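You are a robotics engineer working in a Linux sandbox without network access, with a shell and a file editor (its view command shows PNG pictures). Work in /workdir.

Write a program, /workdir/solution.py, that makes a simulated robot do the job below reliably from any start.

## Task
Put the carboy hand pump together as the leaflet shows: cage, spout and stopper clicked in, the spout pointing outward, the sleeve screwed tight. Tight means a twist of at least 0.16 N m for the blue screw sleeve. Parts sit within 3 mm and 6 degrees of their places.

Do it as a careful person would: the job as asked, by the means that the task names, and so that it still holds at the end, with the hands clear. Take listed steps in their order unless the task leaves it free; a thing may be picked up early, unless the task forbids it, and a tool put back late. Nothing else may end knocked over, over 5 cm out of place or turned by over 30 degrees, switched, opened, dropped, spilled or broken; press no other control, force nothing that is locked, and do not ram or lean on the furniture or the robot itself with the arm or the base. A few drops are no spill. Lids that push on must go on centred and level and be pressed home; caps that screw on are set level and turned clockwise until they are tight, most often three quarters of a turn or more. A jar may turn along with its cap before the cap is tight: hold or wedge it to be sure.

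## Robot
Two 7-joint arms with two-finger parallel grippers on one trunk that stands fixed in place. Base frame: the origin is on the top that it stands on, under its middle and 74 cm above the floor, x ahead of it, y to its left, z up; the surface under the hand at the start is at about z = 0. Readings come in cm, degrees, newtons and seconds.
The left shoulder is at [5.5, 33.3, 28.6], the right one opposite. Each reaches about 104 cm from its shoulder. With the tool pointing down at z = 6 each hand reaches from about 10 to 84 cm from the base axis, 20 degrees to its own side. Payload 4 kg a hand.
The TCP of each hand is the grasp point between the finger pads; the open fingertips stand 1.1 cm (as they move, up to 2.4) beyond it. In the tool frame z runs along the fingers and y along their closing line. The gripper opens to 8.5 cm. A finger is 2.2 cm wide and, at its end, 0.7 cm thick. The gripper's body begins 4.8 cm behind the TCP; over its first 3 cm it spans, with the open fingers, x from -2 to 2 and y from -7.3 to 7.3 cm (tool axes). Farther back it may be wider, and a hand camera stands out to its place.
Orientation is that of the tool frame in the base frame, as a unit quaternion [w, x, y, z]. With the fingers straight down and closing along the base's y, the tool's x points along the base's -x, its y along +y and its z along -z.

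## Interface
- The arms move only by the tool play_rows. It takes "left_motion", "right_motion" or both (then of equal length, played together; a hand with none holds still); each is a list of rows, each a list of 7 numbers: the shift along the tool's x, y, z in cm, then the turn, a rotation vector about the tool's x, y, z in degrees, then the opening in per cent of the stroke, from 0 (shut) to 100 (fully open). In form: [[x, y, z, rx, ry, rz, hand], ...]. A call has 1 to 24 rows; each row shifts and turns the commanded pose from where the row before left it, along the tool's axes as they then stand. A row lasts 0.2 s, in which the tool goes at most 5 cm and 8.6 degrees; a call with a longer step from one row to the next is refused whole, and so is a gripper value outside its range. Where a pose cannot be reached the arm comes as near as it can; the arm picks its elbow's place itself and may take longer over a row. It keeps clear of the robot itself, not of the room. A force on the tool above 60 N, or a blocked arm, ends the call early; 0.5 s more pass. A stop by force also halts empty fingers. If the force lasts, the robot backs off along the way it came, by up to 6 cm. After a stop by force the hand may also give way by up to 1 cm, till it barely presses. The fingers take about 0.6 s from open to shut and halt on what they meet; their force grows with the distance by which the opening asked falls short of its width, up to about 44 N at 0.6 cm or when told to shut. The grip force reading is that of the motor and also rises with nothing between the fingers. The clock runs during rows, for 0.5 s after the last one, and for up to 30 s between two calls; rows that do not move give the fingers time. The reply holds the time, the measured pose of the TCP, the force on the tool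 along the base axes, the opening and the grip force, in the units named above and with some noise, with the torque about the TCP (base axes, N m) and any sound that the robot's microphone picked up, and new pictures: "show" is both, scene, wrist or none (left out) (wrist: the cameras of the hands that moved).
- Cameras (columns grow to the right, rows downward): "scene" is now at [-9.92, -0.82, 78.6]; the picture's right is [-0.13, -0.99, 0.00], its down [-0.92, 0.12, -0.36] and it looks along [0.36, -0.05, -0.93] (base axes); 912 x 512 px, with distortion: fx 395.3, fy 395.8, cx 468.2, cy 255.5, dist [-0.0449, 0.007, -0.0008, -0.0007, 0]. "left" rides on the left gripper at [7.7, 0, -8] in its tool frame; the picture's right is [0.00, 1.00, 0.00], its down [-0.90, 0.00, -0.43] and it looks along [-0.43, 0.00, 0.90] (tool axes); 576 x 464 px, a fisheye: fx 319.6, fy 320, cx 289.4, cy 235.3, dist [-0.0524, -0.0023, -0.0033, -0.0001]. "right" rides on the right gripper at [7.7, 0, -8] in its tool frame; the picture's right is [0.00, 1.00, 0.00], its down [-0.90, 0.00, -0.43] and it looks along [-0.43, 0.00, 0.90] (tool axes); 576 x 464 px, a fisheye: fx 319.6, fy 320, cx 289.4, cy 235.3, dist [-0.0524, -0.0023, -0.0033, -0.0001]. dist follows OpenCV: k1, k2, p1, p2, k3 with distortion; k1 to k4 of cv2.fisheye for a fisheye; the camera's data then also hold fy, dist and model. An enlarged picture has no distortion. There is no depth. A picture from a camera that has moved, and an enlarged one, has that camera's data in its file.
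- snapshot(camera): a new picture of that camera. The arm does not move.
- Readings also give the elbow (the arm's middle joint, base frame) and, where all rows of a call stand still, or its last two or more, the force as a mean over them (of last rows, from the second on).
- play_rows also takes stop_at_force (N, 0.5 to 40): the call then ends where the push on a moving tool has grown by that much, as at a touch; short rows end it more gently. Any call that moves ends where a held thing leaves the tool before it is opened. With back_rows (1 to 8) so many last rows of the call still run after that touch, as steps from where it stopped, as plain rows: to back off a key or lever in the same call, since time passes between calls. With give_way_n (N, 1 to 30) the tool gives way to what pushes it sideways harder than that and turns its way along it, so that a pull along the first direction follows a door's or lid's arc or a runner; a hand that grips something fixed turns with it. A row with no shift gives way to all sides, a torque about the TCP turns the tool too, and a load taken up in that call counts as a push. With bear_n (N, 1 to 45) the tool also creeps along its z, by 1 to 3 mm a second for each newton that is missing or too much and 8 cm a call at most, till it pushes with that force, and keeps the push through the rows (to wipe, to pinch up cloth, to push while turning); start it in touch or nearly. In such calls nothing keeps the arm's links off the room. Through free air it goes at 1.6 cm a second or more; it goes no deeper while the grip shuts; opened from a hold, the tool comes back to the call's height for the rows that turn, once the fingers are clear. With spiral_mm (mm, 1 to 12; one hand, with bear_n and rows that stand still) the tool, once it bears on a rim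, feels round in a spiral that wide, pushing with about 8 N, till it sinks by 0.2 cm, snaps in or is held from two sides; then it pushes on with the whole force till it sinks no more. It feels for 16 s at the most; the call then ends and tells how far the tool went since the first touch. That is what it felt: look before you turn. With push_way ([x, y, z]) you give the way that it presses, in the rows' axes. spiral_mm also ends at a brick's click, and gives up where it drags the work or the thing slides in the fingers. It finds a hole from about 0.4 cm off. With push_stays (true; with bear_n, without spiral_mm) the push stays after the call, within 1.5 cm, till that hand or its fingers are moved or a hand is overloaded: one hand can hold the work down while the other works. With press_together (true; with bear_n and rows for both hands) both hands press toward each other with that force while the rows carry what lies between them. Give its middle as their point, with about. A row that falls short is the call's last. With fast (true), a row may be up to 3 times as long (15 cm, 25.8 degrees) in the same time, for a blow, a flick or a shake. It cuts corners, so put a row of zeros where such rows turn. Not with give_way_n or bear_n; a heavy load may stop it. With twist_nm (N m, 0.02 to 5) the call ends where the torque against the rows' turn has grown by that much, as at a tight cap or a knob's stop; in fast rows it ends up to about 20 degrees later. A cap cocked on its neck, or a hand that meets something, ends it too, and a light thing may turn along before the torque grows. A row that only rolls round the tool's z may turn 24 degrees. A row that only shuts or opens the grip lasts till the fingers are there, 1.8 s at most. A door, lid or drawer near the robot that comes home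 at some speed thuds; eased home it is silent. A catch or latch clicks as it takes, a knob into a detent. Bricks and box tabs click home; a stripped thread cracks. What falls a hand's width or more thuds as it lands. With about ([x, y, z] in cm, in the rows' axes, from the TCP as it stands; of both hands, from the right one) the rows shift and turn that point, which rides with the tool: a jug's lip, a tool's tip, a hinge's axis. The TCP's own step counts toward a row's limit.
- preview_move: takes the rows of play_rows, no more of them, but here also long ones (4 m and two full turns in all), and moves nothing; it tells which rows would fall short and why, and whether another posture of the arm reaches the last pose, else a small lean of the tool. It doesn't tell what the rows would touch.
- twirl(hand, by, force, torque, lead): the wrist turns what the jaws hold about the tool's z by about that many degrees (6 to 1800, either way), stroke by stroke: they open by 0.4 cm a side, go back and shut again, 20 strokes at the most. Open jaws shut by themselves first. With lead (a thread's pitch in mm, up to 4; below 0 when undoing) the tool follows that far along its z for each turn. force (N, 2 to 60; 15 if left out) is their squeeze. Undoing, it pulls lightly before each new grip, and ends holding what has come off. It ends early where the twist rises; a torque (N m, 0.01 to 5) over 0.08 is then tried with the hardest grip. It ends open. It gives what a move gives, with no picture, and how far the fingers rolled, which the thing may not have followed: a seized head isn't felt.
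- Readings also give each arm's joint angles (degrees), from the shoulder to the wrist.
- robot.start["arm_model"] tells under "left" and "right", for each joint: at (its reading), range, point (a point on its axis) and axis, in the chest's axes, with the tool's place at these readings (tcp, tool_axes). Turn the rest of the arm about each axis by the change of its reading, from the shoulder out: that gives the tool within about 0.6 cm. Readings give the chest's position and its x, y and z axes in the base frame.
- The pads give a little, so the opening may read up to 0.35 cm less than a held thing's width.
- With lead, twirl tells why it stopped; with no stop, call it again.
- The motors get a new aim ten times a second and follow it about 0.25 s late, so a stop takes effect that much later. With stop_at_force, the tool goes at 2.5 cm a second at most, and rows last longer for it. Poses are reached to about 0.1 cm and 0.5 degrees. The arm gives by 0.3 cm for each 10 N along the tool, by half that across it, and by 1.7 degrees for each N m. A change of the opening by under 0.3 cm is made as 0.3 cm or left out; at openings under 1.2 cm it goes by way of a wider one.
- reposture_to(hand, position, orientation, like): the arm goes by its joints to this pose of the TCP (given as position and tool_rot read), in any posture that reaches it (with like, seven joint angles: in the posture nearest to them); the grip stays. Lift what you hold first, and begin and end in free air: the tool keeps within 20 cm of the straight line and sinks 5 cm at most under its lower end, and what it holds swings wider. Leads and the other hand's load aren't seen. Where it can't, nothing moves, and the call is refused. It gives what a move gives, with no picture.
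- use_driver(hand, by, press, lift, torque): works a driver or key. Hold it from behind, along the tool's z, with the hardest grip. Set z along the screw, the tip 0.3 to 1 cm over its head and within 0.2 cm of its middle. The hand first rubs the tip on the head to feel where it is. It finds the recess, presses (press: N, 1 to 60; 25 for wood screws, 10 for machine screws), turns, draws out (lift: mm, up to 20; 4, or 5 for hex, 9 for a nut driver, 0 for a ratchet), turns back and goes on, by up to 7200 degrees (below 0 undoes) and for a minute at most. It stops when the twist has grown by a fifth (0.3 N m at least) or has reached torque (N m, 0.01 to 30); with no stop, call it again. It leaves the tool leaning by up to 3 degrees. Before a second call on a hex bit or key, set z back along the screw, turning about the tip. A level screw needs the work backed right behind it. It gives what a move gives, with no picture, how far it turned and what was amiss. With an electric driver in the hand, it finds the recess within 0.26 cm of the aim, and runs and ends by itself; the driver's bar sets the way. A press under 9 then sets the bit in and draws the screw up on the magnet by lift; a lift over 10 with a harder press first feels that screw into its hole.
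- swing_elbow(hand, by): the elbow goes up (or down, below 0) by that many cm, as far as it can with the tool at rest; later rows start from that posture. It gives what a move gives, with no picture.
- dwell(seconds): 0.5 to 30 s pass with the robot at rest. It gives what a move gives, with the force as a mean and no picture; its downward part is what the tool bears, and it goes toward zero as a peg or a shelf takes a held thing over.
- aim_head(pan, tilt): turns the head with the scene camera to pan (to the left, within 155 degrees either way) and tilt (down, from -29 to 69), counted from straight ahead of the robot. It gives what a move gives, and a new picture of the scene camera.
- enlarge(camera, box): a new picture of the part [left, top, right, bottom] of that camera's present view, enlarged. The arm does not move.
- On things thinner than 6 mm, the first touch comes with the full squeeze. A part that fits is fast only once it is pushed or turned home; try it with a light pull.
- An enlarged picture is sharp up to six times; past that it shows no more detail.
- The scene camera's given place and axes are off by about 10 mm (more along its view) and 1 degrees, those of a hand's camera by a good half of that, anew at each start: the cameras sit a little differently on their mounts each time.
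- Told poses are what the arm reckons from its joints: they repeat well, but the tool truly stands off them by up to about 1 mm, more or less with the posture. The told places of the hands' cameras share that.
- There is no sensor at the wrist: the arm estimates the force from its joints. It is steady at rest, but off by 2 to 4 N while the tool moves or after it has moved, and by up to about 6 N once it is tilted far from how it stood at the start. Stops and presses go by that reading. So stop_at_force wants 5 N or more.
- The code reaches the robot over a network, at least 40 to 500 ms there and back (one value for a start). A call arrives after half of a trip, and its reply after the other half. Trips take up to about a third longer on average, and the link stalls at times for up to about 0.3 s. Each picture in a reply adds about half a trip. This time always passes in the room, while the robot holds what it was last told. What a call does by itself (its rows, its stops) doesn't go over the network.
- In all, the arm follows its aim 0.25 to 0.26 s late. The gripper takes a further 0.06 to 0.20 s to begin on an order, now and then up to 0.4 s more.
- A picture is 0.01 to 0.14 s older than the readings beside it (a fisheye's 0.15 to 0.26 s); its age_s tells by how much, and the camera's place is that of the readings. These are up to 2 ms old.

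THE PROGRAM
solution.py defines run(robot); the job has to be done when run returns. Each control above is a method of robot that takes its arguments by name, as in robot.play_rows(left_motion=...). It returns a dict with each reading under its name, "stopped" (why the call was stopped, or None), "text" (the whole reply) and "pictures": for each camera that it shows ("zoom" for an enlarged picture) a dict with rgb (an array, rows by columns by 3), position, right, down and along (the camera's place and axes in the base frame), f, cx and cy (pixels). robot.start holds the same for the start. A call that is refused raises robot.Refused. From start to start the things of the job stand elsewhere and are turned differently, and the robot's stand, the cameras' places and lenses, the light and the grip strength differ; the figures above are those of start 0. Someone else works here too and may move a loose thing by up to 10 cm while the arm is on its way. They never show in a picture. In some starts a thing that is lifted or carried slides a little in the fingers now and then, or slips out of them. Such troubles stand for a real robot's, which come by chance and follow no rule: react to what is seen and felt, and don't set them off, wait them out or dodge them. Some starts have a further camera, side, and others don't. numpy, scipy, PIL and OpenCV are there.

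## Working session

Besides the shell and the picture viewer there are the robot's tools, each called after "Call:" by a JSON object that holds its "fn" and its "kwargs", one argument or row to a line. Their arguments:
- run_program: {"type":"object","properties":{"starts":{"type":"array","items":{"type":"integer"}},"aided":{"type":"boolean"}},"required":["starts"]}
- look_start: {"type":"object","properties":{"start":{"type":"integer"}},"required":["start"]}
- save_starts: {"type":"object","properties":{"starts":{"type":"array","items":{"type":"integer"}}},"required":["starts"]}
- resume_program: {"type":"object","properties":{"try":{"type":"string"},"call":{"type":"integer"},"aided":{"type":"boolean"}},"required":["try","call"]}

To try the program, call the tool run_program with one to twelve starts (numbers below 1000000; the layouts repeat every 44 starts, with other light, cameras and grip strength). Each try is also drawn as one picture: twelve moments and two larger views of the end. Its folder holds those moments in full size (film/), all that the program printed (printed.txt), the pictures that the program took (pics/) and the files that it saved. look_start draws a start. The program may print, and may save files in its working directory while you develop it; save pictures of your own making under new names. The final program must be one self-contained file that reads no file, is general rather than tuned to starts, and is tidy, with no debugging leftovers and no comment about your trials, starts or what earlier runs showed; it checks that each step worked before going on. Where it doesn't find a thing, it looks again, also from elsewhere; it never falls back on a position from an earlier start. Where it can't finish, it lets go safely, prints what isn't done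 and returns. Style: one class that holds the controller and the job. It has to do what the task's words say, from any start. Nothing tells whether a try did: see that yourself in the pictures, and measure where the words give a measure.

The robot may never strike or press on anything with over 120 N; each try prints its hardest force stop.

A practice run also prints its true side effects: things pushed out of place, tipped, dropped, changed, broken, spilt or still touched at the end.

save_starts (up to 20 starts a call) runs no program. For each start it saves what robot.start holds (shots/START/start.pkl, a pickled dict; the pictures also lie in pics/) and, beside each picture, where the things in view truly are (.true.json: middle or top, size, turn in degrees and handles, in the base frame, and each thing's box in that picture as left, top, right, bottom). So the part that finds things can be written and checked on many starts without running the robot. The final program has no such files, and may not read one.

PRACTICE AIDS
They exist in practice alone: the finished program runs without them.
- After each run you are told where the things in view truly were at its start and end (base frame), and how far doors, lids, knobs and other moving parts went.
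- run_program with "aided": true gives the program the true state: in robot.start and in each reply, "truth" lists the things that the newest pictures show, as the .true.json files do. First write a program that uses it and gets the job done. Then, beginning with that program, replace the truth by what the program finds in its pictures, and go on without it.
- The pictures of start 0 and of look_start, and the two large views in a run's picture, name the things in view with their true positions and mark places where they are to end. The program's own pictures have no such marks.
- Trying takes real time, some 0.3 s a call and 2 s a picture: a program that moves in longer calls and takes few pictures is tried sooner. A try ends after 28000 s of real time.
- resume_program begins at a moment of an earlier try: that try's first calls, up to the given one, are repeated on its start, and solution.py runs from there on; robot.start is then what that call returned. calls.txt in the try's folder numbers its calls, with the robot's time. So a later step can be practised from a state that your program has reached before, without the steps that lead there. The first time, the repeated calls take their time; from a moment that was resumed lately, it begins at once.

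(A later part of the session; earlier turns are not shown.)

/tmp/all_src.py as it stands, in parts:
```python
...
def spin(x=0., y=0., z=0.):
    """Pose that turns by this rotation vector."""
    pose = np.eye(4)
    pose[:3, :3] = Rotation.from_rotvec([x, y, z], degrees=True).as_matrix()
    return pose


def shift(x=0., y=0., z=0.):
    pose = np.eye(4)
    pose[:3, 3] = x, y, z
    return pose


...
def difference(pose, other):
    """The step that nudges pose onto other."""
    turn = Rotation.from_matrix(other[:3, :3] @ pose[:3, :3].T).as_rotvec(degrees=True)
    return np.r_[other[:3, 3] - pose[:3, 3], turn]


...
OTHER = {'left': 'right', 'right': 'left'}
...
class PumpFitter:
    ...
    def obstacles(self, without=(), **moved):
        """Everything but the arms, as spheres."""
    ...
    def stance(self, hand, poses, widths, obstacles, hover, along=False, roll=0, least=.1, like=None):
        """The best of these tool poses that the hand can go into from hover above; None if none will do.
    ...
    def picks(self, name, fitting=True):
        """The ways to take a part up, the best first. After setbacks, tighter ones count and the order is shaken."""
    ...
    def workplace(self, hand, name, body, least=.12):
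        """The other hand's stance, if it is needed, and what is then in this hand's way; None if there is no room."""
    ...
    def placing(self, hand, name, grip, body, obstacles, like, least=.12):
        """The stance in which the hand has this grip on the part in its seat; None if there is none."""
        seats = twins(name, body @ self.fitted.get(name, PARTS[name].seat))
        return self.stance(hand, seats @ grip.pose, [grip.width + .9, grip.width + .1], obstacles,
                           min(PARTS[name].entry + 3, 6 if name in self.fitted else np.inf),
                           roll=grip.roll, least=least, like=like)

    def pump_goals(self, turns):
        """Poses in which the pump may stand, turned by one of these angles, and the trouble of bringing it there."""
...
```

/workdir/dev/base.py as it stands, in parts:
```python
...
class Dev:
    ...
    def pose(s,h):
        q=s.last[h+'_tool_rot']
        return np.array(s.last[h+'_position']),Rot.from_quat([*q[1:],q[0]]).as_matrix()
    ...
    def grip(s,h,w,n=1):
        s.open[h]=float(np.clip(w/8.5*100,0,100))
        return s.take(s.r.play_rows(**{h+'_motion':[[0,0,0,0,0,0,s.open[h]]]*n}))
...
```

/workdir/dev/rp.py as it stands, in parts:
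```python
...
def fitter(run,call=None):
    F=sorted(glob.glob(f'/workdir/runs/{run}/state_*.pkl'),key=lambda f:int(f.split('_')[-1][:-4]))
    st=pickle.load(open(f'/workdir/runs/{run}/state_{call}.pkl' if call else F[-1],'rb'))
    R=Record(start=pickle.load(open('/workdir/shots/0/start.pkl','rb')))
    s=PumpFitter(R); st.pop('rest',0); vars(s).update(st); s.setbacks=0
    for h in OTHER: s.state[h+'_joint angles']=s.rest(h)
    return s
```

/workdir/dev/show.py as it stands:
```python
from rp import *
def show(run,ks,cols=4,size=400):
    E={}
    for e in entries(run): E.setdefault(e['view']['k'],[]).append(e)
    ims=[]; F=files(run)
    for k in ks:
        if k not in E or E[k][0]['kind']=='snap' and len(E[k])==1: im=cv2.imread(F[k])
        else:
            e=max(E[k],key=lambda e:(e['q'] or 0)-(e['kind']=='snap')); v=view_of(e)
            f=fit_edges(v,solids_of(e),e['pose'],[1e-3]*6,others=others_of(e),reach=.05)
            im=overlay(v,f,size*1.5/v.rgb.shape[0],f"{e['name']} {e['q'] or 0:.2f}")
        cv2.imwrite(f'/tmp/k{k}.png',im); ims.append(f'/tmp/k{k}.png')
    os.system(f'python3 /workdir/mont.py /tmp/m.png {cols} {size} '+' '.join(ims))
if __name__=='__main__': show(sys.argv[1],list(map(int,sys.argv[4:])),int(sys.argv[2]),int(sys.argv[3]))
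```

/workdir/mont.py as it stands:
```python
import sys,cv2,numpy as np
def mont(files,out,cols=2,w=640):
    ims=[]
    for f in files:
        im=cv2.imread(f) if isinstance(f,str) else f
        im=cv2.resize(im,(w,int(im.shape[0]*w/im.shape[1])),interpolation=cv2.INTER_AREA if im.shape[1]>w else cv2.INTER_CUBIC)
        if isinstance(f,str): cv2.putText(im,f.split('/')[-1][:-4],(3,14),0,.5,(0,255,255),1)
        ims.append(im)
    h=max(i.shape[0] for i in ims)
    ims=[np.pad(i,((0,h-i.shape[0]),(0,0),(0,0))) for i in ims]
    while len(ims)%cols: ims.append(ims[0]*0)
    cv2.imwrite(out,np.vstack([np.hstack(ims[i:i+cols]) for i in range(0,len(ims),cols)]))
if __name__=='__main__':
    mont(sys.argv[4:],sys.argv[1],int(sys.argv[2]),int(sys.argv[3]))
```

```bash
cd /workdir && cat runs/032_start28/printed.txt | cut -c1-200; grep -n STEP runs/032_start28/log.txt | tr '\n' ' '; grep leaflet runs/032_start28/log.txt | cut -c1-150; W=170 ./lg 032_start28 330 550 'held#|WIND|glide'
```

```text
[425] spout: the spout cannot be taken up
[442] spout: the spout cannot be taken up
[509] spout: the spout cannot be taken up
[524] spout: the left arm was stopped: stopped (left hand): the arm was blocked (upper arm on something outside); the commanded pose is now the measured one
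[536] spout: the spout cannot be taken up
[548] spout: the left arm was stopped: stopped (left hand): the arm was blocked (upper arm on something outside); the commanded pose is now the measured one
[630] spout: the left arm was stopped: stopped (left hand): the arm was blocked (upper arm on something outside); the commanded pose is now the measured one
[635] spout: the left arm was stopped: stopped (left hand): the arm was blocked (upper arm on something outside); the commanded pose is now the measured one
[643] Not done: spout, stopper.
44:[86] STEP valve 58:[113] STEP cage 88:[161] STEP bellows 102:[185] STEP top 117:[211] STEP sleeve 186:[373] STEP spout 221:[431] STEP spout 229:[448] STEP spout 257:[515] STEP spout 265:[526] STEP spout 274:[542] STEP spout 280:[550] STEP spout 329:[632] STEP spout [9] leaflet (array([42.5, 15.5]), 84) trays [(array([26. , -4.5]), 80), (array([71. , -2.5]), 90)] []
[55] leaflet (array([44.5, 15. ]), 87) trays [(array([25.5, -4. ]), 80), (array([71., -1.]), 88)] []
[456] leaflet (array([44., 16.]), 84) trays [(array([25.5, -4. ]), 80), (array([66.5, -1. ]), 90)] []
[480] leaflet (array([44., 15.]), 87) trays [(array([25.5, -4. ]), 80), (array([71.5, -1. ]), 90)] []
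[491] leaflet (array([44.5, 15.5]), 87) trays [(array([25.5, -4. ]), 80), (array([71.5, -1. ]), 90)] []
[499] leaflet (array([44.5, 15.5]), 87) trays [(array([25.5, -4. ]), 80), (array([71.5, -1. ]), 90)] []
[555] leaflet (array([41.5, 17. ]), 78) trays [(array([25.5, -4. ]), 80), (array([71., -1.]), 88)] []
[586] leaflet (array([44. , 15.5]), 87) trays [(array([25.5, -4. ]), 80), (array([71.5, -1. ]), 88)] []
[602] leaflet (array([44.5, 15.5]), 87) trays [(array([25.5, -4. ]), 80), (array([71.5, -1. ]), 88)] []
[615] leaflet (array([44., 15.]), 87) trays [(array([25.5, -4. ]), 80), (array([71.5, -1. ]), 88)] []
[625] leaflet (array([43. , 16.5]), 93) trays [(array([25.5, -4. ]), 80), (array([71.5, -1. ]), 88)] []
[333] route right [43. -0.03 10.05] [68 43 0 109 66 51 38] 3 0.1s
[338] see#97 r body 1 [52.33 -4.61 0.02] yaw -35 lean 0 q 0.82 share 0.71 sc 48.6 
[342] route left [52.09 -4.73 16.77] [39 45 0 64 0 71 -34] 2 0.1s
[347] see#98 l body 1 [52.47 -4.33 0.05] yaw -34 lean 0 q 0.73 share 0.74 sc 53.7 
[372] see#99 l body 1 [52.4 -4.57 0.07] yaw -34 lean 0 q 0.85 share 0.87 sc 63.5 
[373] SEAT#100 sleeve [0.06 -0.02 0.08 -0.13 -0.5 0.] q 0.82 share 0.80 None
[373] STEP spout
[373] PLAN spout 22 None 27.2s
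[373] PLAN stopper 0 None 0.0s
[373] PLAN stopper 0 None 0.0s
[373] PLAN stopper 0 None 0.0s
[373] PICK stopper left open 2.5 pitch 90 lean 45
[373] route right [28. -32.86 35.99] [0 -13 0 108 0 85 50] 3 0.5s
[379] route left [71.26 -0.56 7.24] [15 56 0 80 -75 32 110] 4 0.1s
[384] see#101 l stopper 1 [70.97 -2.69 1.2] yaw 34 lean 90 q 0.91 share 0.66 sc 5.1 
[389] route left [68.5 -2.45 8.73] [41 61 0 54 34 59 -88] 4 0.3s
[389] route left [68.5 -2.45 8.73] [41 61 0 54 34 59 -88] 4 0.3s
[401] see#104 l stopper 1 [70.93 -2.63 1.22] yaw -61 lean 90 q 0.99 share 0.71 sc 5.0 
[401] see#104 l stopper 26 [70.93 -2.63 1.22] yaw -61 lean 90 q 0.99 share 0.71 sc 5.0 
[401] unseen#104 stopper
[401] PUT [70.5 -2.87 1.2] 90
[401] PLAN spout 22 None 37.1s
[401] PICK stopper left open 2.9 pitch 60 lean 30
[402] route left [69.8 -0.8 7.47] [20 55 0 71 -35 35 -114] 4 0.1s
[407] see#105 l stopper 1 [70.94 -2.73 1.13] yaw -60 lean 90 q 0.92 share 0.69 sc 5.9 
[412] route left [71.41 -19.94 7.34] [25 71 0 57 -86 42 115] 4 0.1s
[412] route left [71.41 -19.94 7.34] [25 71 0 57 -86 42 115] 4 0.1s
[425] see#108 l stopper 1 [71.96 -22. -0.06] yaw 0 lean 0 q 0.90 share 0.52 sc 5.5 
[425] see#108 l stopper 26 [71.96 -22. -0.06] yaw 0 lean 0 q 0.90 share 0.50 sc 5.6 
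[425] PUT [72. -22. 0.] 0
[425] PLAN spout 22 None 36.1s
[425] PRINT spout: the spout cannot be taken up
[425] SETBACK
[431] STEP spout
[431] route left [28. 32.87 36.01] [0 -13 0 108 0 85 50] 2 0.1s
[436] route right [74.81 -1.13 15.15] [28 63 0 33 7 71 151] 2 0.1s
[442] see#109 r spout 1 [76.5 -3.11 0.52] yaw 89 lean 0 q 0.83 share 0.55 sc 17.7 
[442] see#109 r spout 72 [76.5 -3.1 0.52] yaw 89 lean 0 q 0.83 share 0.55 sc 17.6 
[442] PLAN spout 22 None 33.2s
[442] PRINT spout: the spout cannot be taken up
[442] SETBACK
[448] STEP spout
[448] route right [27.93 -18.89 36.] [32 -7 0 103 0 84 148] 2 0.0s
[453] route left [27.93 18.89 36.01] [32 -7 0 103 0 84 148] 2 0.0s
[456] leaflet (([44., 16.]), 84) trays [(([25.5, -4.]), 80), (([66.5, -1.]), 90)] []
[457] see#112 r body 24 [52.49 -4.55 -0.01] yaw -34 lean 0 q 0.82 share 0.49 sc 37.7 
[475] see#130 r stopper 26 [72.13 -22.11 -0.01] yaw 0 lean 0 q 0.92 share 0.15 sc 5.9 
[475] route left [28. 32.87 36.01] [0 -13 0 108 0 85 50] 2 0.0s
[477] route right [53.6 -8.09 36.27] [18 34 -22 52 12 96 145] 2 0.0s
[480] leaflet (([44., 15.]), 87) trays [(([25.5, -4.]), 80), (([71.5, -1.]), 90)] []
[481] see#132 r spout 72 [76.58 -3.15 0.49] yaw 89 lean 0 q 0.86 share 0.44 sc 18.2 
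[482] see#133 r spout 72 [76.59 -3.16 0.48] yaw 89 lean 0 q 0.86 share 0.45 sc 18.2 
[483] see#134 r spout 72 [76.6 -3.16 0.48] yaw 89 lean 0 q 0.86 share 0.44 sc 18.4 
[484] see#135 r stopper 26 [72.01 -22.13 -0.02] yaw 0 lean 0 q 0.87 share 0.27 sc 4.8 
[484] route right [28. -32.86 35.99] [0 -13 0 108 0 85 50] 2 0.1s
[487] route left [53.56 12.08 36.27] [12 31 -24 57 12 94 148] 2 0.1s
[491] leaflet (([44.5, 15.5]), 87) trays [(([25.5, -4.]), 80), (([71.5, -1.]), 90)] []
[492] see#137 l stopper 26 [71.93 -22.01 -0.02] yaw 0 lean 0 q 0.93 share 0.10 sc 6.1 
[492] route left [28. 32.87 36.01] [0 -13 0 108 0 85 50] 2 0.1s
[495] route right [29.54 -39.29 35.81] [-69 -12 -41 104 -8 85 -150] 2 0.1s
[499] leaflet (([44.5, 15.5]), 87) trays [(([25.5, -4.]), 80), (([71.5, -1.]), 90)] []
[500] see#139 r stopper 26 [72.2 -22. -0.02] yaw 0 lean 0 q 0.95 share 0.37 sc 6.1 
[500] route right [28. -32.86 35.99] [0 -13 0 108 0 85 50] 2 0.1s
[503] route left [75.53 -0.48 14.52] [33 65 32 31 147 -73 14] 2 0.1s
[509] see#140 l spout 1 [76.49 -3.11 0.52] yaw 89 lean 0 q 0.88 share 0.53 sc 17.2 
[509] see#140 l spout 72 [76.48 -3.1 0.53] yaw 89 lean 0 q 0.88 share 0.50 sc 17.2 
[509] PLAN spout 22 None 31.1s
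[509] PRINT spout: the spout cannot be taken up
[509] SETBACK
[515] STEP spout
[515] route left [28.32 32.14 52.34] [87 -22 46 75 18 119 16] 2 0.1s
[520] reposture_to {'hand': 'left', 'position': [28.32476843846935, 32.13556149513945, 52.34179839481018], 'orientation': [-3.987274944419751e-05, 0.9063132318369708, -0.
[520] route right [27.69 -32.13 51.66] [-87 -22 -46 75 -18 119 84] 2 0.1s
[523] route left [28.32 32.14 52.34] [87 -22 46 75 18 119 16] 2 0.0s
[524] reposture_to {'hand': 'left', 'position': [28.32476843846935, 32.13556149513945, 52.34179839481018], 'orientation': [-3.987274944419751e-05, 0.9063132318369708, -0.
[524] PRINT spout: the left arm was stopped: stopped (left hand): the arm was blocked (upper arm on something outside); the commanded pose is now the measured one
[524] SETBACK
[526] STEP spout
[526] route left [28.32 32.14 52.34] [87 -22 46 75 18 119 16] 2 0.0s
[527] route right [75.45 -1.97 14.55] [32 63 33 37 146 -71 18] 2 0.2s
[530] REFUSED reposture_to was refused: it found no way there; nothing moved [-11.887292423745592, 30.358937918867703, 1.8542044826768205, 52.365113869945034, 81.75141743
[536] see#141 r spout 1 [76.51 -3.14 0.5] yaw 89 lean 0 q 0.88 share 0.55 sc 19.0 
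[536] see#141 r spout 72 [76.51 -3.14 0.49] yaw 89 lean 0 q 0.87 share 0.55 sc 18.8 
[536] PLAN spout 22 None 31.7s
[536] PRINT spout: the spout cannot be taken up
[536] SETBACK
[542] STEP spout
[542] route right [27.93 -18.89 36.] [32 -7 0 103 0 84 148] 2 0.1s
[547] route left [27.93 18.89 36.01] [32 -7 0 103 0 84 148] 2 0.1s
[548] reposture_to {'hand': 'left', 'position': [28.80996010314609, 24.176018799535306, 45.240744134163265], 'orientation': [0.023209023343871146, -0.5255301400464444, 0.
[548] PRINT spout: the left arm was stopped: stopped (left hand): the arm was blocked (upper arm on something outside); the commanded pose is now the measured one
[548] SETBACK
[550] STEP spout
[550] route right [27.93 -18.89 36.] [32 -7 0 103 0 84 148] 2 0.0s
```

```bash
cd /workdir && cat src/d_arm.py
```

```text
def unfold_arm(model, chest):
    """The arm's joints as they stand with all readings at zero, in the base frame."""
    points, axes = np.array(model['point']), np.array(model['axis'])
    tcp = shift(*model['tcp'])
    tcp[:3, :3] = Rotation.from_matrix(np.transpose(model['tool_axes'])).as_matrix()
    for index, angle in enumerate(model['at']):
        back = shift(*points[index]) @ spin(*-angle * axes[index]) @ shift(*-points[index])
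        points[index:], axes[index:], tcp = carry(back, points[index:]), axes[index:] @ back[:3, :3].T, back @ tcp
    points, tcp = points + chest, shift(*chest) @ tcp
    return Record(points=points, axes=axes, tcp=tcp, signs=np.sign(axes.sum(1)), limits=np.array(model['range']),
                  shoulder=np.r_[points[0, :2], points[1, 2]], lengths=np.diff([*points[[1, 3, 5], 2], tcp[2, 3]]))


def forward(arm, joints):
    """The TCP's pose and the elbow's place at these joint angles."""
    pose = np.eye(4)
    for index, (point, axis, angle) in enumerate(zip(arm.points, arm.axes, joints)):
        if index == 3:
            elbow = carry(pose, point)
        pose = pose @ shift(*point) @ spin(*angle * axis) @ shift(*-point)
    return pose @ arm.tcp, elbow


def zyz(matrix, sign):
    """Angles about z, y and z that give these rotations, the middle one with this sign."""
    return np.degrees(np.stack([np.arctan2(sign * matrix[..., 1, 2], sign * matrix[..., 0, 2]),
                                sign * np.arccos(np.clip(matrix[..., 2, 2], -1, 1)),
                                np.arctan2(sign * matrix[..., 2, 1], -sign * matrix[..., 2, 0])], -1))


def postures(arm, poses):
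    """Joint angles for each pose, with the elbow swung and the wrist flipped in several ways, and their strain.

    The strain is infinite where the pose is out of reach.
    """
    poses = np.array(poses)[:, None]
    upper, fore, hand = arm.lengths
    swing = np.radians(np.arange(-45, 46, 15))[:, None]
    span = poses[..., :3, 3] - hand * poses[..., :3, 2] - arm.shoulder
    length = norm(span, axis=-1, keepdims=True)
    ahead = span / length
    up = [0, 0, 1] - ahead[..., 2:] * ahead
    up /= norm(up, axis=-1, keepdims=True) + 1e-9
    rise = np.arccos(np.clip((upper ** 2 + length ** 2 - fore ** 2) / (2 * upper * length), -1, .999))
    first = np.cos(rise) * ahead + np.sin(rise) * (np.cos(swing) * up + np.sin(swing) * np.cross(ahead, up))
    second = span - upper * first
    second /= norm(second, axis=-1, keepdims=True)
    hinge = np.cross(first, second)
    hinge /= norm(hinge, axis=-1, keepdims=True)
    shoulder = zyz(np.stack([np.cross(hinge, first), hinge, first], -1), np.sign(np.cross(first, hinge)[..., 2]))
    bend = np.degrees(np.arccos(np.clip((first * second).sum(-1, keepdims=True), -1, 1)))
    wrist = np.stack([np.cross(hinge, second), hinge, second], -2) @ poses[..., :3, :3] @ arm.tcp[:3, :3].T
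    joints = np.hstack([np.concatenate([shoulder, bend, zyz(wrist, sign)], -1) for sign in (1, -1)]) * arm.signs
    room = np.minimum(joints - arm.limits[:, 0], arm.limits[:, 1] - joints) / [1, 1, 1, .4, 1.5, 1.5, 1.5]
    strain = (ramp(room, 25, 5) ** 2).sum(-1) + np.tile(swing[:, 0], 2) ** 2 * 2 + (joints[..., 4] / 250) ** 2
    inward = -span[..., 1] / arm.shoulder[1]
    strain += ramp(abs(joints[..., 5]), 22, 4) + ramp(joints[..., 3], 55, 25) + ramp(inward, 1.1, 2)
    round_trunk = ramp(inward, .3, .65) * (span[..., 0] < 2)
    allowed = (room.min(-1) > 6) & (joints[..., 3] > 25) & (round_trunk < 1)
    return joints, np.where(allowed, strain + 2 * round_trunk, np.inf)


def joint_distance(first, second):
    return np.abs(second - first) @ [1, 1, .8, .8, .5, .5, .2]


def explore(arm, start, goal, hints, free):
    """A path of postures with free legs, found by growing a tree from either end; None if the trees do not meet."""
    def nearest(tree, joints):
        return min(tree, key=lambda branch: joint_distance(branch[-1], joints))

    def shortened(path):
        skip = next((index for index in range(len(path) - 1, 1, -1) if free(path[0], path[index])), 1)
        return [path[0], *shortened(path[skip:])] if len(path) > 1 else path

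    luck, trees = np.random.default_rng(0), ([[start]], [[goal]])
    for turn in range(1500):
        first, second = luck.choice([start, goal, *hints], 2)
        aim = first + luck.random() * (second - first) + luck.normal(size=7) * [20, 20, 15, 25, 30, 30, 50]
        branch = nearest(trees[turn % 2], aim)
        way = np.clip(aim, *(arm.limits + [8, -8]).T) - branch[-1]
        tip = branch[-1] + way * min(1, 25 / joint_distance(0, way))
        if free(branch[-1], tip):
            trees[turn % 2].append([*branch, tip])
            rest = nearest(trees[1 - turn % 2], tip)[::-1]
            if free(tip, rest[0]):
                return shortened([*branch, tip, *rest][::-1 if turn % 2 else 1])
    return None


def limb(start, end, radius):
    return spheres(np.linspace(start, end, int(norm(end - start) / 3) + 2), radius)


def arm_spheres(arm, tcp, elbow):
    """The arm from the upper arm to the gripper's back, as spheres."""
    wrist, flange = carry(tcp, [(0, 0, -arm.lengths[2]), (0, 0, -20)])
    return np.r_[limb(arm.shoulder + .4 * (elbow - arm.shoulder), elbow, 5.5), limb(elbow, wrist, 5),
                 limb(wrist, flange, 4.7)]


def gripper_spheres(tcp, width):
    """The gripper's outside, as small spheres."""
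    points = []
    for low, high in zip(*gripper_boxes(width)):
        block = grid(*(np.linspace(a, b, int((b - a) / 1.6) + 2) for a, b in zip(low, high)))
        points.append(block[((block == low) | (block == high)).any(1)])
    return spheres(carry(tcp, np.vstack(points)), .7)


def sphere_gap(some, others):
    """The narrowest gap between two sets of spheres."""
    return (cdist(some[:, :3], others[:, :3]) - some[:, 3:] - others[:, 3]).min(initial=np.inf)


def gripper_gap(tcp, width, obstacles, floor):
    """How much room the gripper has; its parts farther from the fingertips ask for more."""
    low, high = gripper_boxes(width)
    wanted = np.array([0, .05, .15, .3] * 2 + [.7] * 3)
    local = carry(inverse(tcp), obstacles[:, :3])
    near = (abs(local - [2, 0, -8]) - obstacles[:, 3:] < [12, 11, 14]).all(1)
    beyond = np.maximum(low - local[near, None], local[near, None] - high)
    gaps = norm(np.maximum(beyond, 0), axis=2) + np.minimum(beyond.max(2), 0) - obstacles[near, 3:] - wanted
    heights = carry(tcp, box_corners(low, high))[..., 2].min(1) - floor - wanted
    return min(gaps.min(initial=3.), heights.min())


def raised(pose, height):
    return shift(z=height) @ pose


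TURNS = np.array([spin(z=angle) for angle in range(0, 360, 15)])


def twins(name, pose):
    """The poses in which the part looks and fits as in this one."""
    return pose @ TURNS[:1 if name == 'spout' else None]


def downward(pose):
    """Whether the tool points down enough, with its fingers about side by side."""
    return pose[2, 2] < -.42 and abs(pose[2, 1]) < .45


def grip_at(pose, width, drawback=0., roll=0):
    """A tool pose in a part's frame, the width between the fingers there, and how far it must be able to roll on."""
    return Record(pose=pose, width=width, drawback=drawback, roll=roll)


def lengthwise_grips(middle, width, depth, drawback):
    """Grips that close along the z axis of the pose middle, the fingertips reaching this far beyond that axis."""
    return [grip_at(middle @ spin(x=side) @ tool(0) @ shift(offset, 0, depth - fingertip(width)), width,
                    drawback + abs(offset)) for side, offset in product((90, -90), (0, -.5, .5, -1, 1))]


def lying_stopper_grips():
    """Grips that keep off the surface under a lying stopper: across its head, or on its head's faces."""
    found, head, tip = [], grid(0, 0, np.linspace(.8, 2, 13)), fingertip(1.6)
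    for side, pitch, place in product((1, -1), range(30, 136, 15), np.arange(-.4, 3.3, .3)):
        corner = 1.1 * abs(np.cos(np.radians(pitch)))
        pose = shift(side * (.62 - corner), 0, place) @ tool(0, side * pitch) @ shift(z=-tip)
        x, _, z = carry(inverse(pose), head).T
        overlap = np.mean((abs(x) < 1.05) & (z < tip - .05))
        if overlap > .45:
            found.append(grip_at(pose, 1.6, 4.5 - 3 * overlap + abs(pitch - 45) / 60))
    return found + lengthwise_grips(shift(z=1.4), 1.2, -.45, 7)


def waist_grips(axis, width, heights, drawback):
    """Grips that close across the z axis of the pose axis, at these heights on it."""
    bites = (0, .9), (0, .45), (-.6, .45), (.6, .45), (0, .2)
    return [grip_at(axis @ shift(z=height) @ tool(0, pitch) @ shift(offset, 0, depth - fingertip(width)), width,
                    drawback + .45 / depth + abs(offset) + abs(height - heights[0]) / 3)
            for pitch, height, (offset, depth) in product(range(-180, 180, 15), heights, bites)]


def moving_grips(name):
    """Grips that are good only for moving a part about."""
    if name == 'spout':
        found = [grip for turn in TURNS for grip in waist_grips(turn, 1.2, (4.6, 3.7), .5)
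                 + waist_grips(SPOUT_ARCH @ turn, 1.2, (0, -1, 1), 2)]
        return [grip for grip in found if abs(grip.pose[1, 2]) > .8]
    _, radius, length = SKINS[name].max(0)
    found = [grip for width, heights in WAISTS[name].items()
             for grip in waist_grips(np.eye(4), width, heights, .5 if width == PARTS[name].width else 1)]
    return found + lengthwise_grips(shift(z=length / 2), length, min(.55, 2.3 - radius), 3)


@cache
def grips(name, fitting=True):
    """The grips for seating a part, or else all those for moving it about."""
    spec, found = PARTS[name], [] if fitting else moving_grips(name)
    surface, sides = spheres(skin(SHAPES[name], .25), 0), (0, 180) if name == 'spout' else (0,)
    for side, pitch, height, offset in product(sides, range(-60, 61, 15), spec.heights, (.5, .1, -.3)):
        if pitch or offset == .5:
            pose = shift(z=height) @ tool(side, pitch) @ shift(-offset * np.sign(pitch), 0, -fingertip(spec.width))
            drawback = abs(pitch) / 30 + abs(height - spec.heights[0]) / 2 + .5 - offset + side / 120
            found.append(grip_at(pose, spec.width, drawback))
    if name == 'stopper':
        found += [grip for grip in lying_stopper_grips() if lean_of(grip.pose) > 115 or not fitting]
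    return [grip for grip in found if all(
        gripper_gap(raised(grip.pose, -lift * grip.pose[2, 2]) if fitting else grip.pose @ shift(z=-lift),
                    grip.width + .2, surface, -np.inf) > -.03 for lift in (0, 1.5, 3))]


def landings(name, pose):
    """Poses over the origin in which a part may be let go.

    First come its rests and poses that tip into them, from the most upright on; last, it is turned as in this pose.
    """
    found = [grounded(name, rest @ spin(y=tilt)) for rest in sorted(PARTS[name].rests, key=lean_of)
             for tilt in ((0, 12, 25) if 0 < lean_of(rest) < 170 and name != 'spout' else (0,))]
    return [*found, raised(grounded(name, shift(*-pose[:3, 3]) @ pose), .2)]


def can_land(name, landing, grip):
    """Whether a hand with this grip could set the part down so on a bare table."""
    return any(downward(pose) and gripper_gap(pose, grip.width + 1, np.zeros((0, 4)), 0) > .05
               for pose in twins(name, landing)[::6] @ grip.pose)


def presses(name):
    """Poses of the shut fingers with their lowest edge just above the point at which a part is pressed home."""
    return [grip_at(shift(*PRESS_POINTS[name]) @ shift(z=.4) @ tool(heading, pitch)
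                    @ shift(-np.sign(pitch), 0, -fingertip(0)), 0., abs(pitch) / 20)
            for pitch in (0, 3, -3, 15, -15) for heading in range(0, 360 if name == 'spout' else 1, 30)]


def steadying(name):
    """Tool poses in the body's frame that steady the pump while this part goes on, and the width they pinch."""
    if name == 'stopper':
        return [shift(SPOUT_SOCKET, 0, height) @ tool(heading, pitch) @ shift(z=-fingertip(1.2))
                for height in (7.8, 8.8) for heading, pitch in ((180, 15), (180, 30), (0, -15), (0, -30))], 1.2
    return [shift(VENT_SOCKET, 0, 4.7) @ tool(heading, pitch) @ shift(z=.8 - fingertip(1.6))
            for heading in (0, -15, 15) for pitch in (45, 37, 52)], 1.6


SLEEVE_GRIP = grip_at(shift(z=2.8) @ tool(0) @ shift(z=-fingertip(6)), 6.7, roll=TIGHTENING_STROKE)
```

```bash
cd /workdir && ls runs/032_start28 | head -30; ls runs/032_start28/film | head -20
```

```text
calls.txt
film
film.png
log.pkl
log.txt
pics
printed.txt
solution.py
state_113.pkl
state_161.pkl
state_185.pkl
state_211.pkl
state_373.pkl
state_431.pkl
state_448.pkl
state_515.pkl
state_526.pkl
state_542.pkl
state_550.pkl
state_632.pkl
state_86.pkl
00_0s.png
01_39s.png
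02_99s.png
03_146s.png
04_231s.png
05_323s.png
06_507s.png
07_699s.png
08_864s.png
09_1042s.png
10_1295s.png
11_1438s.png
```

View /workdir/runs/032_start28/film.png

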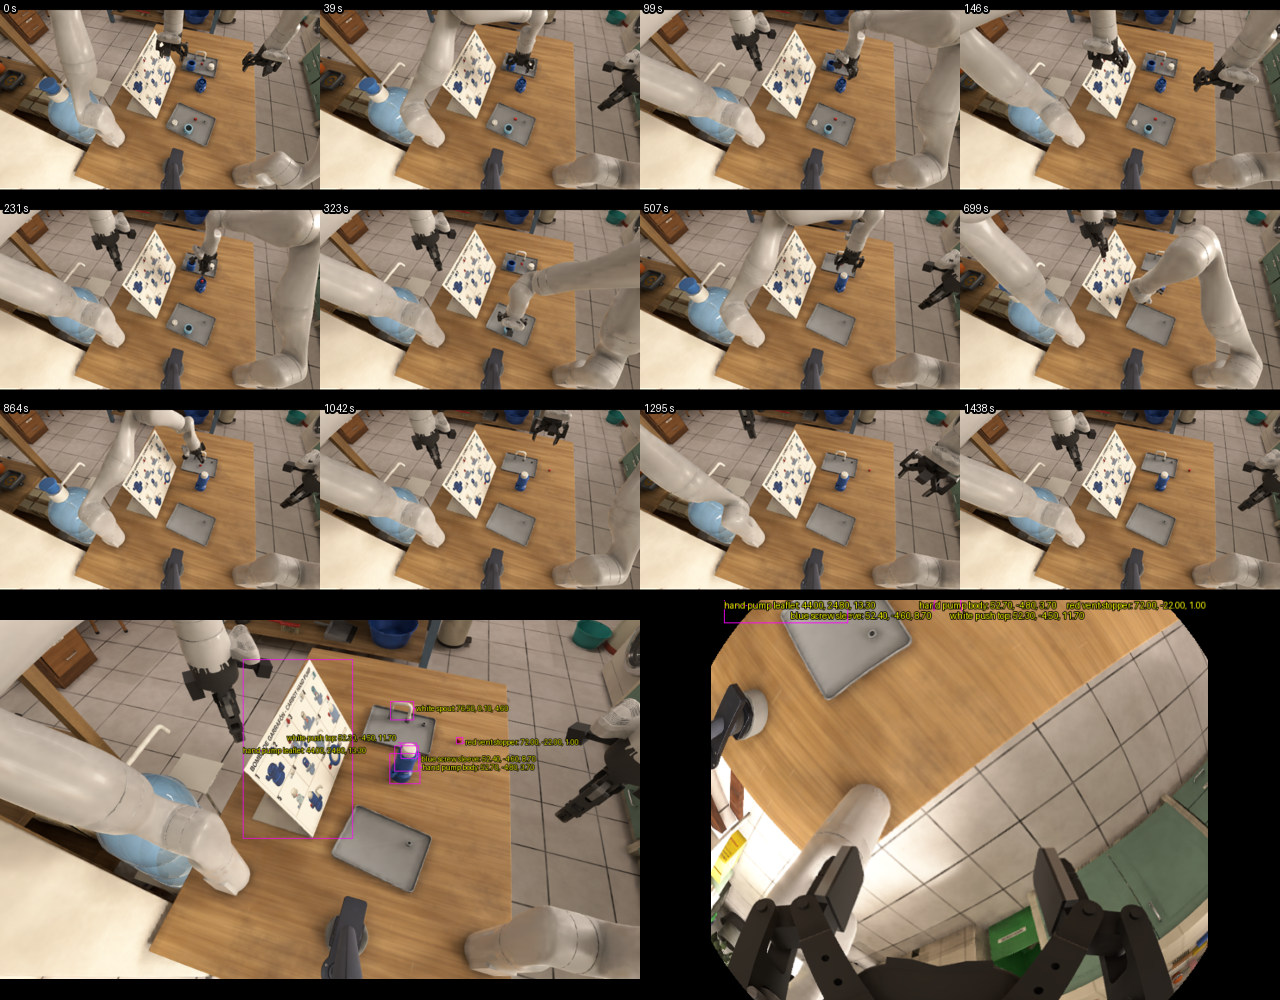

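```bash
cd /workdir/dev && cat > t32.py <<'EOF'
from rp import *
s=fitter('032_start28',431)
P=s.picks('spout')
for p in P: print(p.hand,round(p.cost,1),p.grip.pose[:3,3],p.grip.pose[:3,0],p.grip.pose[:3,2],np.round(p.stance.joints))
body=s.poses['body']
for dx,dy in((0,0),(-4,-8),(-8,-8)):
  for turn in range(-180,180,30):
    b=shift(body[0,3]+dx,body[1,3]+dy)@spin(z=turn); out=[]
    for hand in OTHER:
        pl=s.workplace(hand,'spout',b)
        n=pl and sum(s.placing(hand,'spout',p.grip,b,pl[1],p.like) is not None for p in P if p.hand==hand)
        n0=sum(s.placing(hand,'spout',p.grip,b,s.obstacles(['spout'],body=b),p.like) is not None for p in P if p.hand==hand)
        out.append((hand,pl and round(pl[0].cost,1),n,n0))
    print(dx,dy,turn,out)
print([ (round(t,1),np.round(difference(body,b)[[0,1,5]]).tolist()) for t,b in s.pump_goals([0,-90,90])])
EOF
python3 t32.py
```

```text
right 2.7 [-1.34  0.    6.45] [-0.71  0.   -0.71] [ 0.71  0.   -0.71] [  5.  76.  -0.  33. -47.  73. -81.]
right 3.1 [-1.63  0.    6.17] [-0.71  0.   -0.71] [ 0.71  0.   -0.71] [  5.  76.  -0.  33. -47.  73. -80.]
right 3.1 [-1.34  0.    5.65] [-0.71  0.   -0.71] [ 0.71  0.   -0.71] [  5.  77.  -0.  33. -47.  73. -80.]
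right 3.5 [-1.91  0.    5.88] [-0.71  0.   -0.71] [ 0.71  0.   -0.71] [  5.  76.   0.  33. -47.  73. -80.]
right 3.5 [-1.63  0.    5.37] [-0.71  0.   -0.71] [ 0.71  0.   -0.71] [  5.  77.   0.  33. -48.  72. -80.]
right 3.5 [-1.34  0.    4.85] [-0.71  0.   -0.71] [ 0.71  0.   -0.71] [  5.  77.  -0.  33. -48.  72. -80.]
right 3.9 [-1.91  0.    5.08] [-0.71  0.   -0.71] [ 0.71  0.   -0.71] [  5.  77.  -0.  33. -48.  72. -79.]
right 4.2 [-1.34  0.    6.45] [ 0.71 -0.    0.71] [ 0.71 -0.   -0.71] [  5.  76.   0.  33. -47.  73.  99.]
right 4.6 [-1.63  0.    6.17] [ 0.71 -0.    0.71] [ 0.71 -0.   -0.71] [  5.  76.  -0.  33. -47.  73. 100.]
right 4.6 [-1.34  0.    5.65] [ 0.71 -0.    0.71] [ 0.71 -0.   -0.71] [  5.  77.  -0.  33. -48.  73. 100.]
right 4.6 [-1.83  0.    6.03] [-0.5   0.   -0.87] [ 0.87  0.   -0.5 ] [  1.  81.  -0.  33. -63.  77. -69.]
right 4.7 [-1.83  0.    6.03] [ 0.5  -0.    0.87] [ 0.87 -0.   -0.5 ] [  1.  81.   0.  33. -63.  77. 111.]
right 5.0 [-1.91  0.    5.88] [ 0.71 -0.    0.71] [ 0.71 -0.   -0.71] [  5.  76.   0.  33. -47.  73. 100.]
right 5.0 [-1.63  0.    5.37] [ 0.71 -0.    0.71] [ 0.71 -0.   -0.71] [  5.  77.   0.  33. -48.  72. 100.]
right 5.0 [-1.34  0.    4.85] [ 0.71 -0.    0.71] [ 0.71 -0.   -0.71] [  5.  77.  -0.  33. -48.  72. 100.]
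right 5.1 [-2.03  0.    5.69] [ 0.5  -0.    0.87] [ 0.87 -0.   -0.5 ] [  1.  82.  -0.  33. -63.  77. 111.]
right 5.1 [-1.83  0.    5.23] [ 0.5  -0.    0.87] [ 0.87 -0.   -0.5 ] [  1.  82.  -0.  32. -63.  77. 111.]
right 5.4 [-1.91  0.    5.08] [ 0.71 -0.    0.71] [ 0.71 -0.   -0.71] [  5.  77.  -0.  33. -48.  72. 101.]
right 5.5 [-2.23  0.    5.34] [ 0.5  -0.    0.87] [ 0.87 -0.   -0.5 ] [  1.  82.   0.  33. -63.  77. 111.]
right 5.5 [-2.03  0.    4.89] [ 0.5  -0.    0.87] [ 0.87 -0.   -0.5 ] [  1.  83.   0.  32. -63.  77. 111.]
right 5.9 [-1.83  0.    4.43] [ 0.5  -0.    0.87] [ 0.87 -0.   -0.5 ] [  1.  83.  -0.  32. -63.  77. 111.]
right 5.9 [-2.23  0.    4.54] [ 0.5  -0.    0.87] [ 0.87 -0.   -0.5 ] [  1.  83.  -0.  32. -63.  77. 111.]
0 0 -180 [('left', None, None, 0), ('right', None, None, 0)]
0 0 -150 [('left', None, None, 0), ('right', np.float64(0.8), 0, 0)]
0 0 -120 [('left', None, None, 0), ('right', np.float64(0.3), 0, 0)]
0 0 -90 [('left', None, None, 0), ('right', None, None, 0)]
0 0 -60 [('left', np.float64(0.6), 0, 0), ('right', np.float64(0.3), 0, 0)]
0 0 -30 [('left', np.float64(0.1), 0, 0), ('right', np.float64(0.3), 0, 0)]
0 0 0 [('left', np.float64(0.1), 0, 0), ('right', np.float64(0.2), 0, 0)]
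0 0 30 [('left', np.float64(0.5), 0, 0), ('right', np.float64(0.5), 0, 0)]
0 0 60 [('left', np.float64(0.1), 0, 0), ('right', np.float64(1.8), 0, 0)]
0 0 90 [('left', np.float64(0.0), 0, 0), ('right', None, None, 0)]
0 0 120 [('left', np.float64(0.0), 0, 0), ('right', None, None, 0)]
0 0 150 [('left', np.float64(0.4), 0, 0), ('right', None, None, 0)]
-4 -8 -180 [('left', None, None, 0), ('right', None, None, 0)]
-4 -8 -150 [('left', None, None, 0), ('right', np.float64(0.5), 0, 0)]
-4 -8 -120 [('left', np.float64(1.4), 0, 0), ('right', np.float64(0.0), 0, 0)]
-4 -8 -90 [('left', np.float64(0.5), 0, 0), ('right', np.float64(0.1), 0, 0)]
-4 -8 -60 [('left', np.float64(0.2), 0, 0), ('right', np.float64(0.2), 0, 0)]
-4 -8 -30 [('left', np.float64(0.1), 0, 0), ('right', np.float64(0.3), 0, 0)]
-4 -8 0 [('left', np.float64(0.2), 0, 0), ('right', np.float64(0.4), 0, 0)]
-4 -8 30 [('left', None, None, 0), ('right', np.float64(1.0), 0, 0)]
-4 -8 60 [('left', np.float64(0.1), 0, 0), ('right', None, None, 0)]
-4 -8 90 [('left', np.float64(0.0), 0, 0), ('right', None, None, 0)]
-4 -8 120 [('left', np.float64(0.0), 0, 0), ('right', None, None, 0)]
-4 -8 150 [('left', np.float64(0.1), 0, 0), ('right', None, None, 0)]
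-8 -8 -180 [('left', np.float64(0.6), 0, 0), ('right', None, None, 0)]
-8 -8 -150 [('left', None, None, 0), ('right', np.float64(0.0), 0, 0)]
-8 -8 -120 [('left', np.float64(0.8), 0, 0), ('right', np.float64(0.0), 0, 0)]
-8 -8 -90 [('left', np.float64(0.5), 0, 0), ('right', np.float64(0.1), 0, 0)]
-8 -8 -60 [('left', np.float64(0.2), 0, 0), ('right', np.float64(0.3), 0, 0)]
-8 -8 -30 [('left', np.float64(0.1), 0, 0), ('right', np.float64(0.3), 0, 0)]
-8 -8 0 [('left', np.float64(0.2), 0, 0), ('right', np.float64(0.4), 0, 0)]
-8 -8 30 [('left', None, None, 0), ('right', np.float64(0.9), 0, 0)]
-8 -8 60 [('left', np.float64(0.2), 0, 0), ('right', None, None, 0)]
-8 -8 90 [('left', np.float64(0.0), 0, 0), ('right', None, None, 0)]
-8 -8 120 [('left', np.float64(0.0), 0, 0), ('right', None, None, 0)]
-8 -8 150 [('left', np.float64(0.0), 0, 0), ('right', None, None, 0)]
[(0, [0.0, 0.0, 0.0]), (np.float64(1.5), [0.0, 0.0, -90.0]), (np.float64(1.5), [0.0, 0.0, 90.0]), (np.float64(2.3), [-4.0, 0.0, 0.0]), (np.float64(2.3), [0.0, -4.0, 0.0]), (np.float64(2.3), [0.0, 4.0, 0.0]), (np.float64(2.3), [4.0, 0.0, 0.0]), (np.float64(2.8), [-4.0, 0.0, -90.0]), (np.float64(2.8), [-4.0, 0.0, 90.0]), (np.float64(2.8), [0.0, -4.0, -90.0]), (np.float64(2.8), [0.0, -4.0, 90.0]), (np.float64(2.8), [0.0, 4.0, -90.0]), (np.float64(2.8), [0.0, 4.0, 90.0]), (np.float64(2.8), [4.0, 0.0, -90.0]), (np.float64(2.8), [4.0, 0.0, 90.0]), (np.float64(2.9), [-4.0, -4.0, 0.0]), (np.float64(2.9), [-4.0, 4.0, 0.0]), (np.float64(2.9), [4.0, -4.0, 0.0]), (np.float64(2.9), [4.0, 4.0, 0.0]), (np.float64(3.4), [-4.0, -4.0, -90.0]), (np.float64(3.4), [-4.0, -4.0, 90.0]), (np.float64(3.4), [-4.0, 4.0, -90.0]), (np.float64(3.4), [-4.0, 4.0, 90.0]), (np.float64(3.4), [4.0, -4.0, -90.0]), (np.float64(3.4), [4.0, -4.0, 90.0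]), (np.float64(3.4), [4.0, 4.0, -90.0]), (np.float64(3.4), [4.0, 4.0, 90.0]), (np.float64(3.7), [-8.0, 0.0, 0.0]), (np.float64(3.7), [0.0, -8.0, 0.0]), (np.float64(3.7), [0.0, 8.0, 0.0]), (np.float64(4.0), [-8.0, -4.0, 0.0]), (np.float64(4.0), [-8.0, 4.0, 0.0]), (np.float64(4.0), [-4.0, -8.0, 0.0]), (np.float64(4.0), [-4.0, 8.0, 0.0]), (np.float64(4.0), [4.0, -8.0, 0.0]), (np.float64(4.0), [4.0, 8.0, 0.0]), (np.float64(4.2), [-8.0, 0.0, -90.0]), (np.float64(4.2), [-8.0, 0.0, 90.0]), (np.float64(4.2), [0.0, -8.0, -90.0]), (np.float64(4.2), [0.0, -8.0, 90.0]), (np.float64(4.2), [0.0, 8.0, -90.0]), (np.float64(4.2), [0.0, 8.0, 90.0]), (np.float64(4.5), [-8.0, -4.0, -90.0]), (np.float64(4.5), [-8.0, -4.0, 90.0]), (np.float64(4.5), [-8.0, 4.0, -90.0]), (np.float64(4.5), [-8.0, 4.0, 90.0]), (np.float64(4.5), [-4.0, -8.0, -90.0]), (np.float64(4.5), [-4.0, -8.0, 90.0]), (np.float64(4.5), [-4.0, 8.0, -90.0]), (np.float64(4.5), [-4.0, 8.0, 90.0]), (np.float64(4.5), [4.0, -8.0, -90.0]), (np.float64(4.5), [4.0, -8.0, 90.0]), (np.float64(4.5), [4.0, 8.0, -90.0]), (np.float64(4.5), [4.0, 8.0, 90.0]), (np.float64(4.8), [-8.0, -8.0, 0.0]), (np.float64(4.8), [-8.0, 8.0, 0.0]), (np.float64(5.3), [-8.0, -8.0, -90.0]), (np.float64(5.3), [-8.0, -8.0, 90.0]), (np.float64(5.3), [-8.0, 8.0, -90.0]), (np.float64(5.3), [-8.0, 8.0, 90.0])]
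```

```bash
cd /workdir/dev && python3 show.py 032_start39 3 460 226 227 228 230 232 234; cd ..; W=170 ./lg 032_start39 230 300 'route'
```

```text
[230] SEAT#116 valve [-0.05 0.01 0.12 -0.12 -0.28 0.] q 0.92 share 0.79 None
[230] STEP cage
[234] unseen#117 cage
[234] unseen#117 cage
[236] see#119 l cage 26 [29.39 12.22 0.41] yaw -0 lean 0 q 0.72 share 0.61 sc 4.0 
[245] PRINT cage: the cage is not where it was
[245] SETBACK
[251] STEP cage
[258] leaflet (([53.5, -11.]), -81) trays [(([23.5, 6.]), 82), (([71.5, 11.]), 112)] []
[259] see#131 l spout 72 [18.88 8.64 0.5] yaw -98 lean 0 q 0.93 share 0.36 sc 21.2 
[261] see#133 l spout 72 [18.88 8.63 0.5] yaw -98 lean 0 q 0.91 share 0.32 sc 20.9 
[266] see#138 l cage 26 [68.04 0.33 0.38] yaw 0 lean 0 q 0.80 share 0.40 sc 9.2 
[275] see#139 l cage 1 [67.89 0.14 0.38] yaw 0 lean 0 q 0.97 share 0.56 sc 15.9 
[275] see#139 l cage 26 [67.88 0.15 0.39] yaw 0 lean 0 q 0.97 share 0.57 sc 15.9 
[275] PLAN cage 74 ('right', 'cost 1.3 pitch 15', ([0.12, 0. , 4.18]), None, None) 1.2s
[275] PICK cage right open 4.3 pitch 15 lean 15
[286] unseen#140 cage
[288] see#142 r cage 26 [69.26 2.9 0.5] yaw -0 lean 0 q 0.89 share 0.64 sc 11.2 
[288] PRINT cage: the cage has moved
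[288] SETBACK
[294] STEP cage
```

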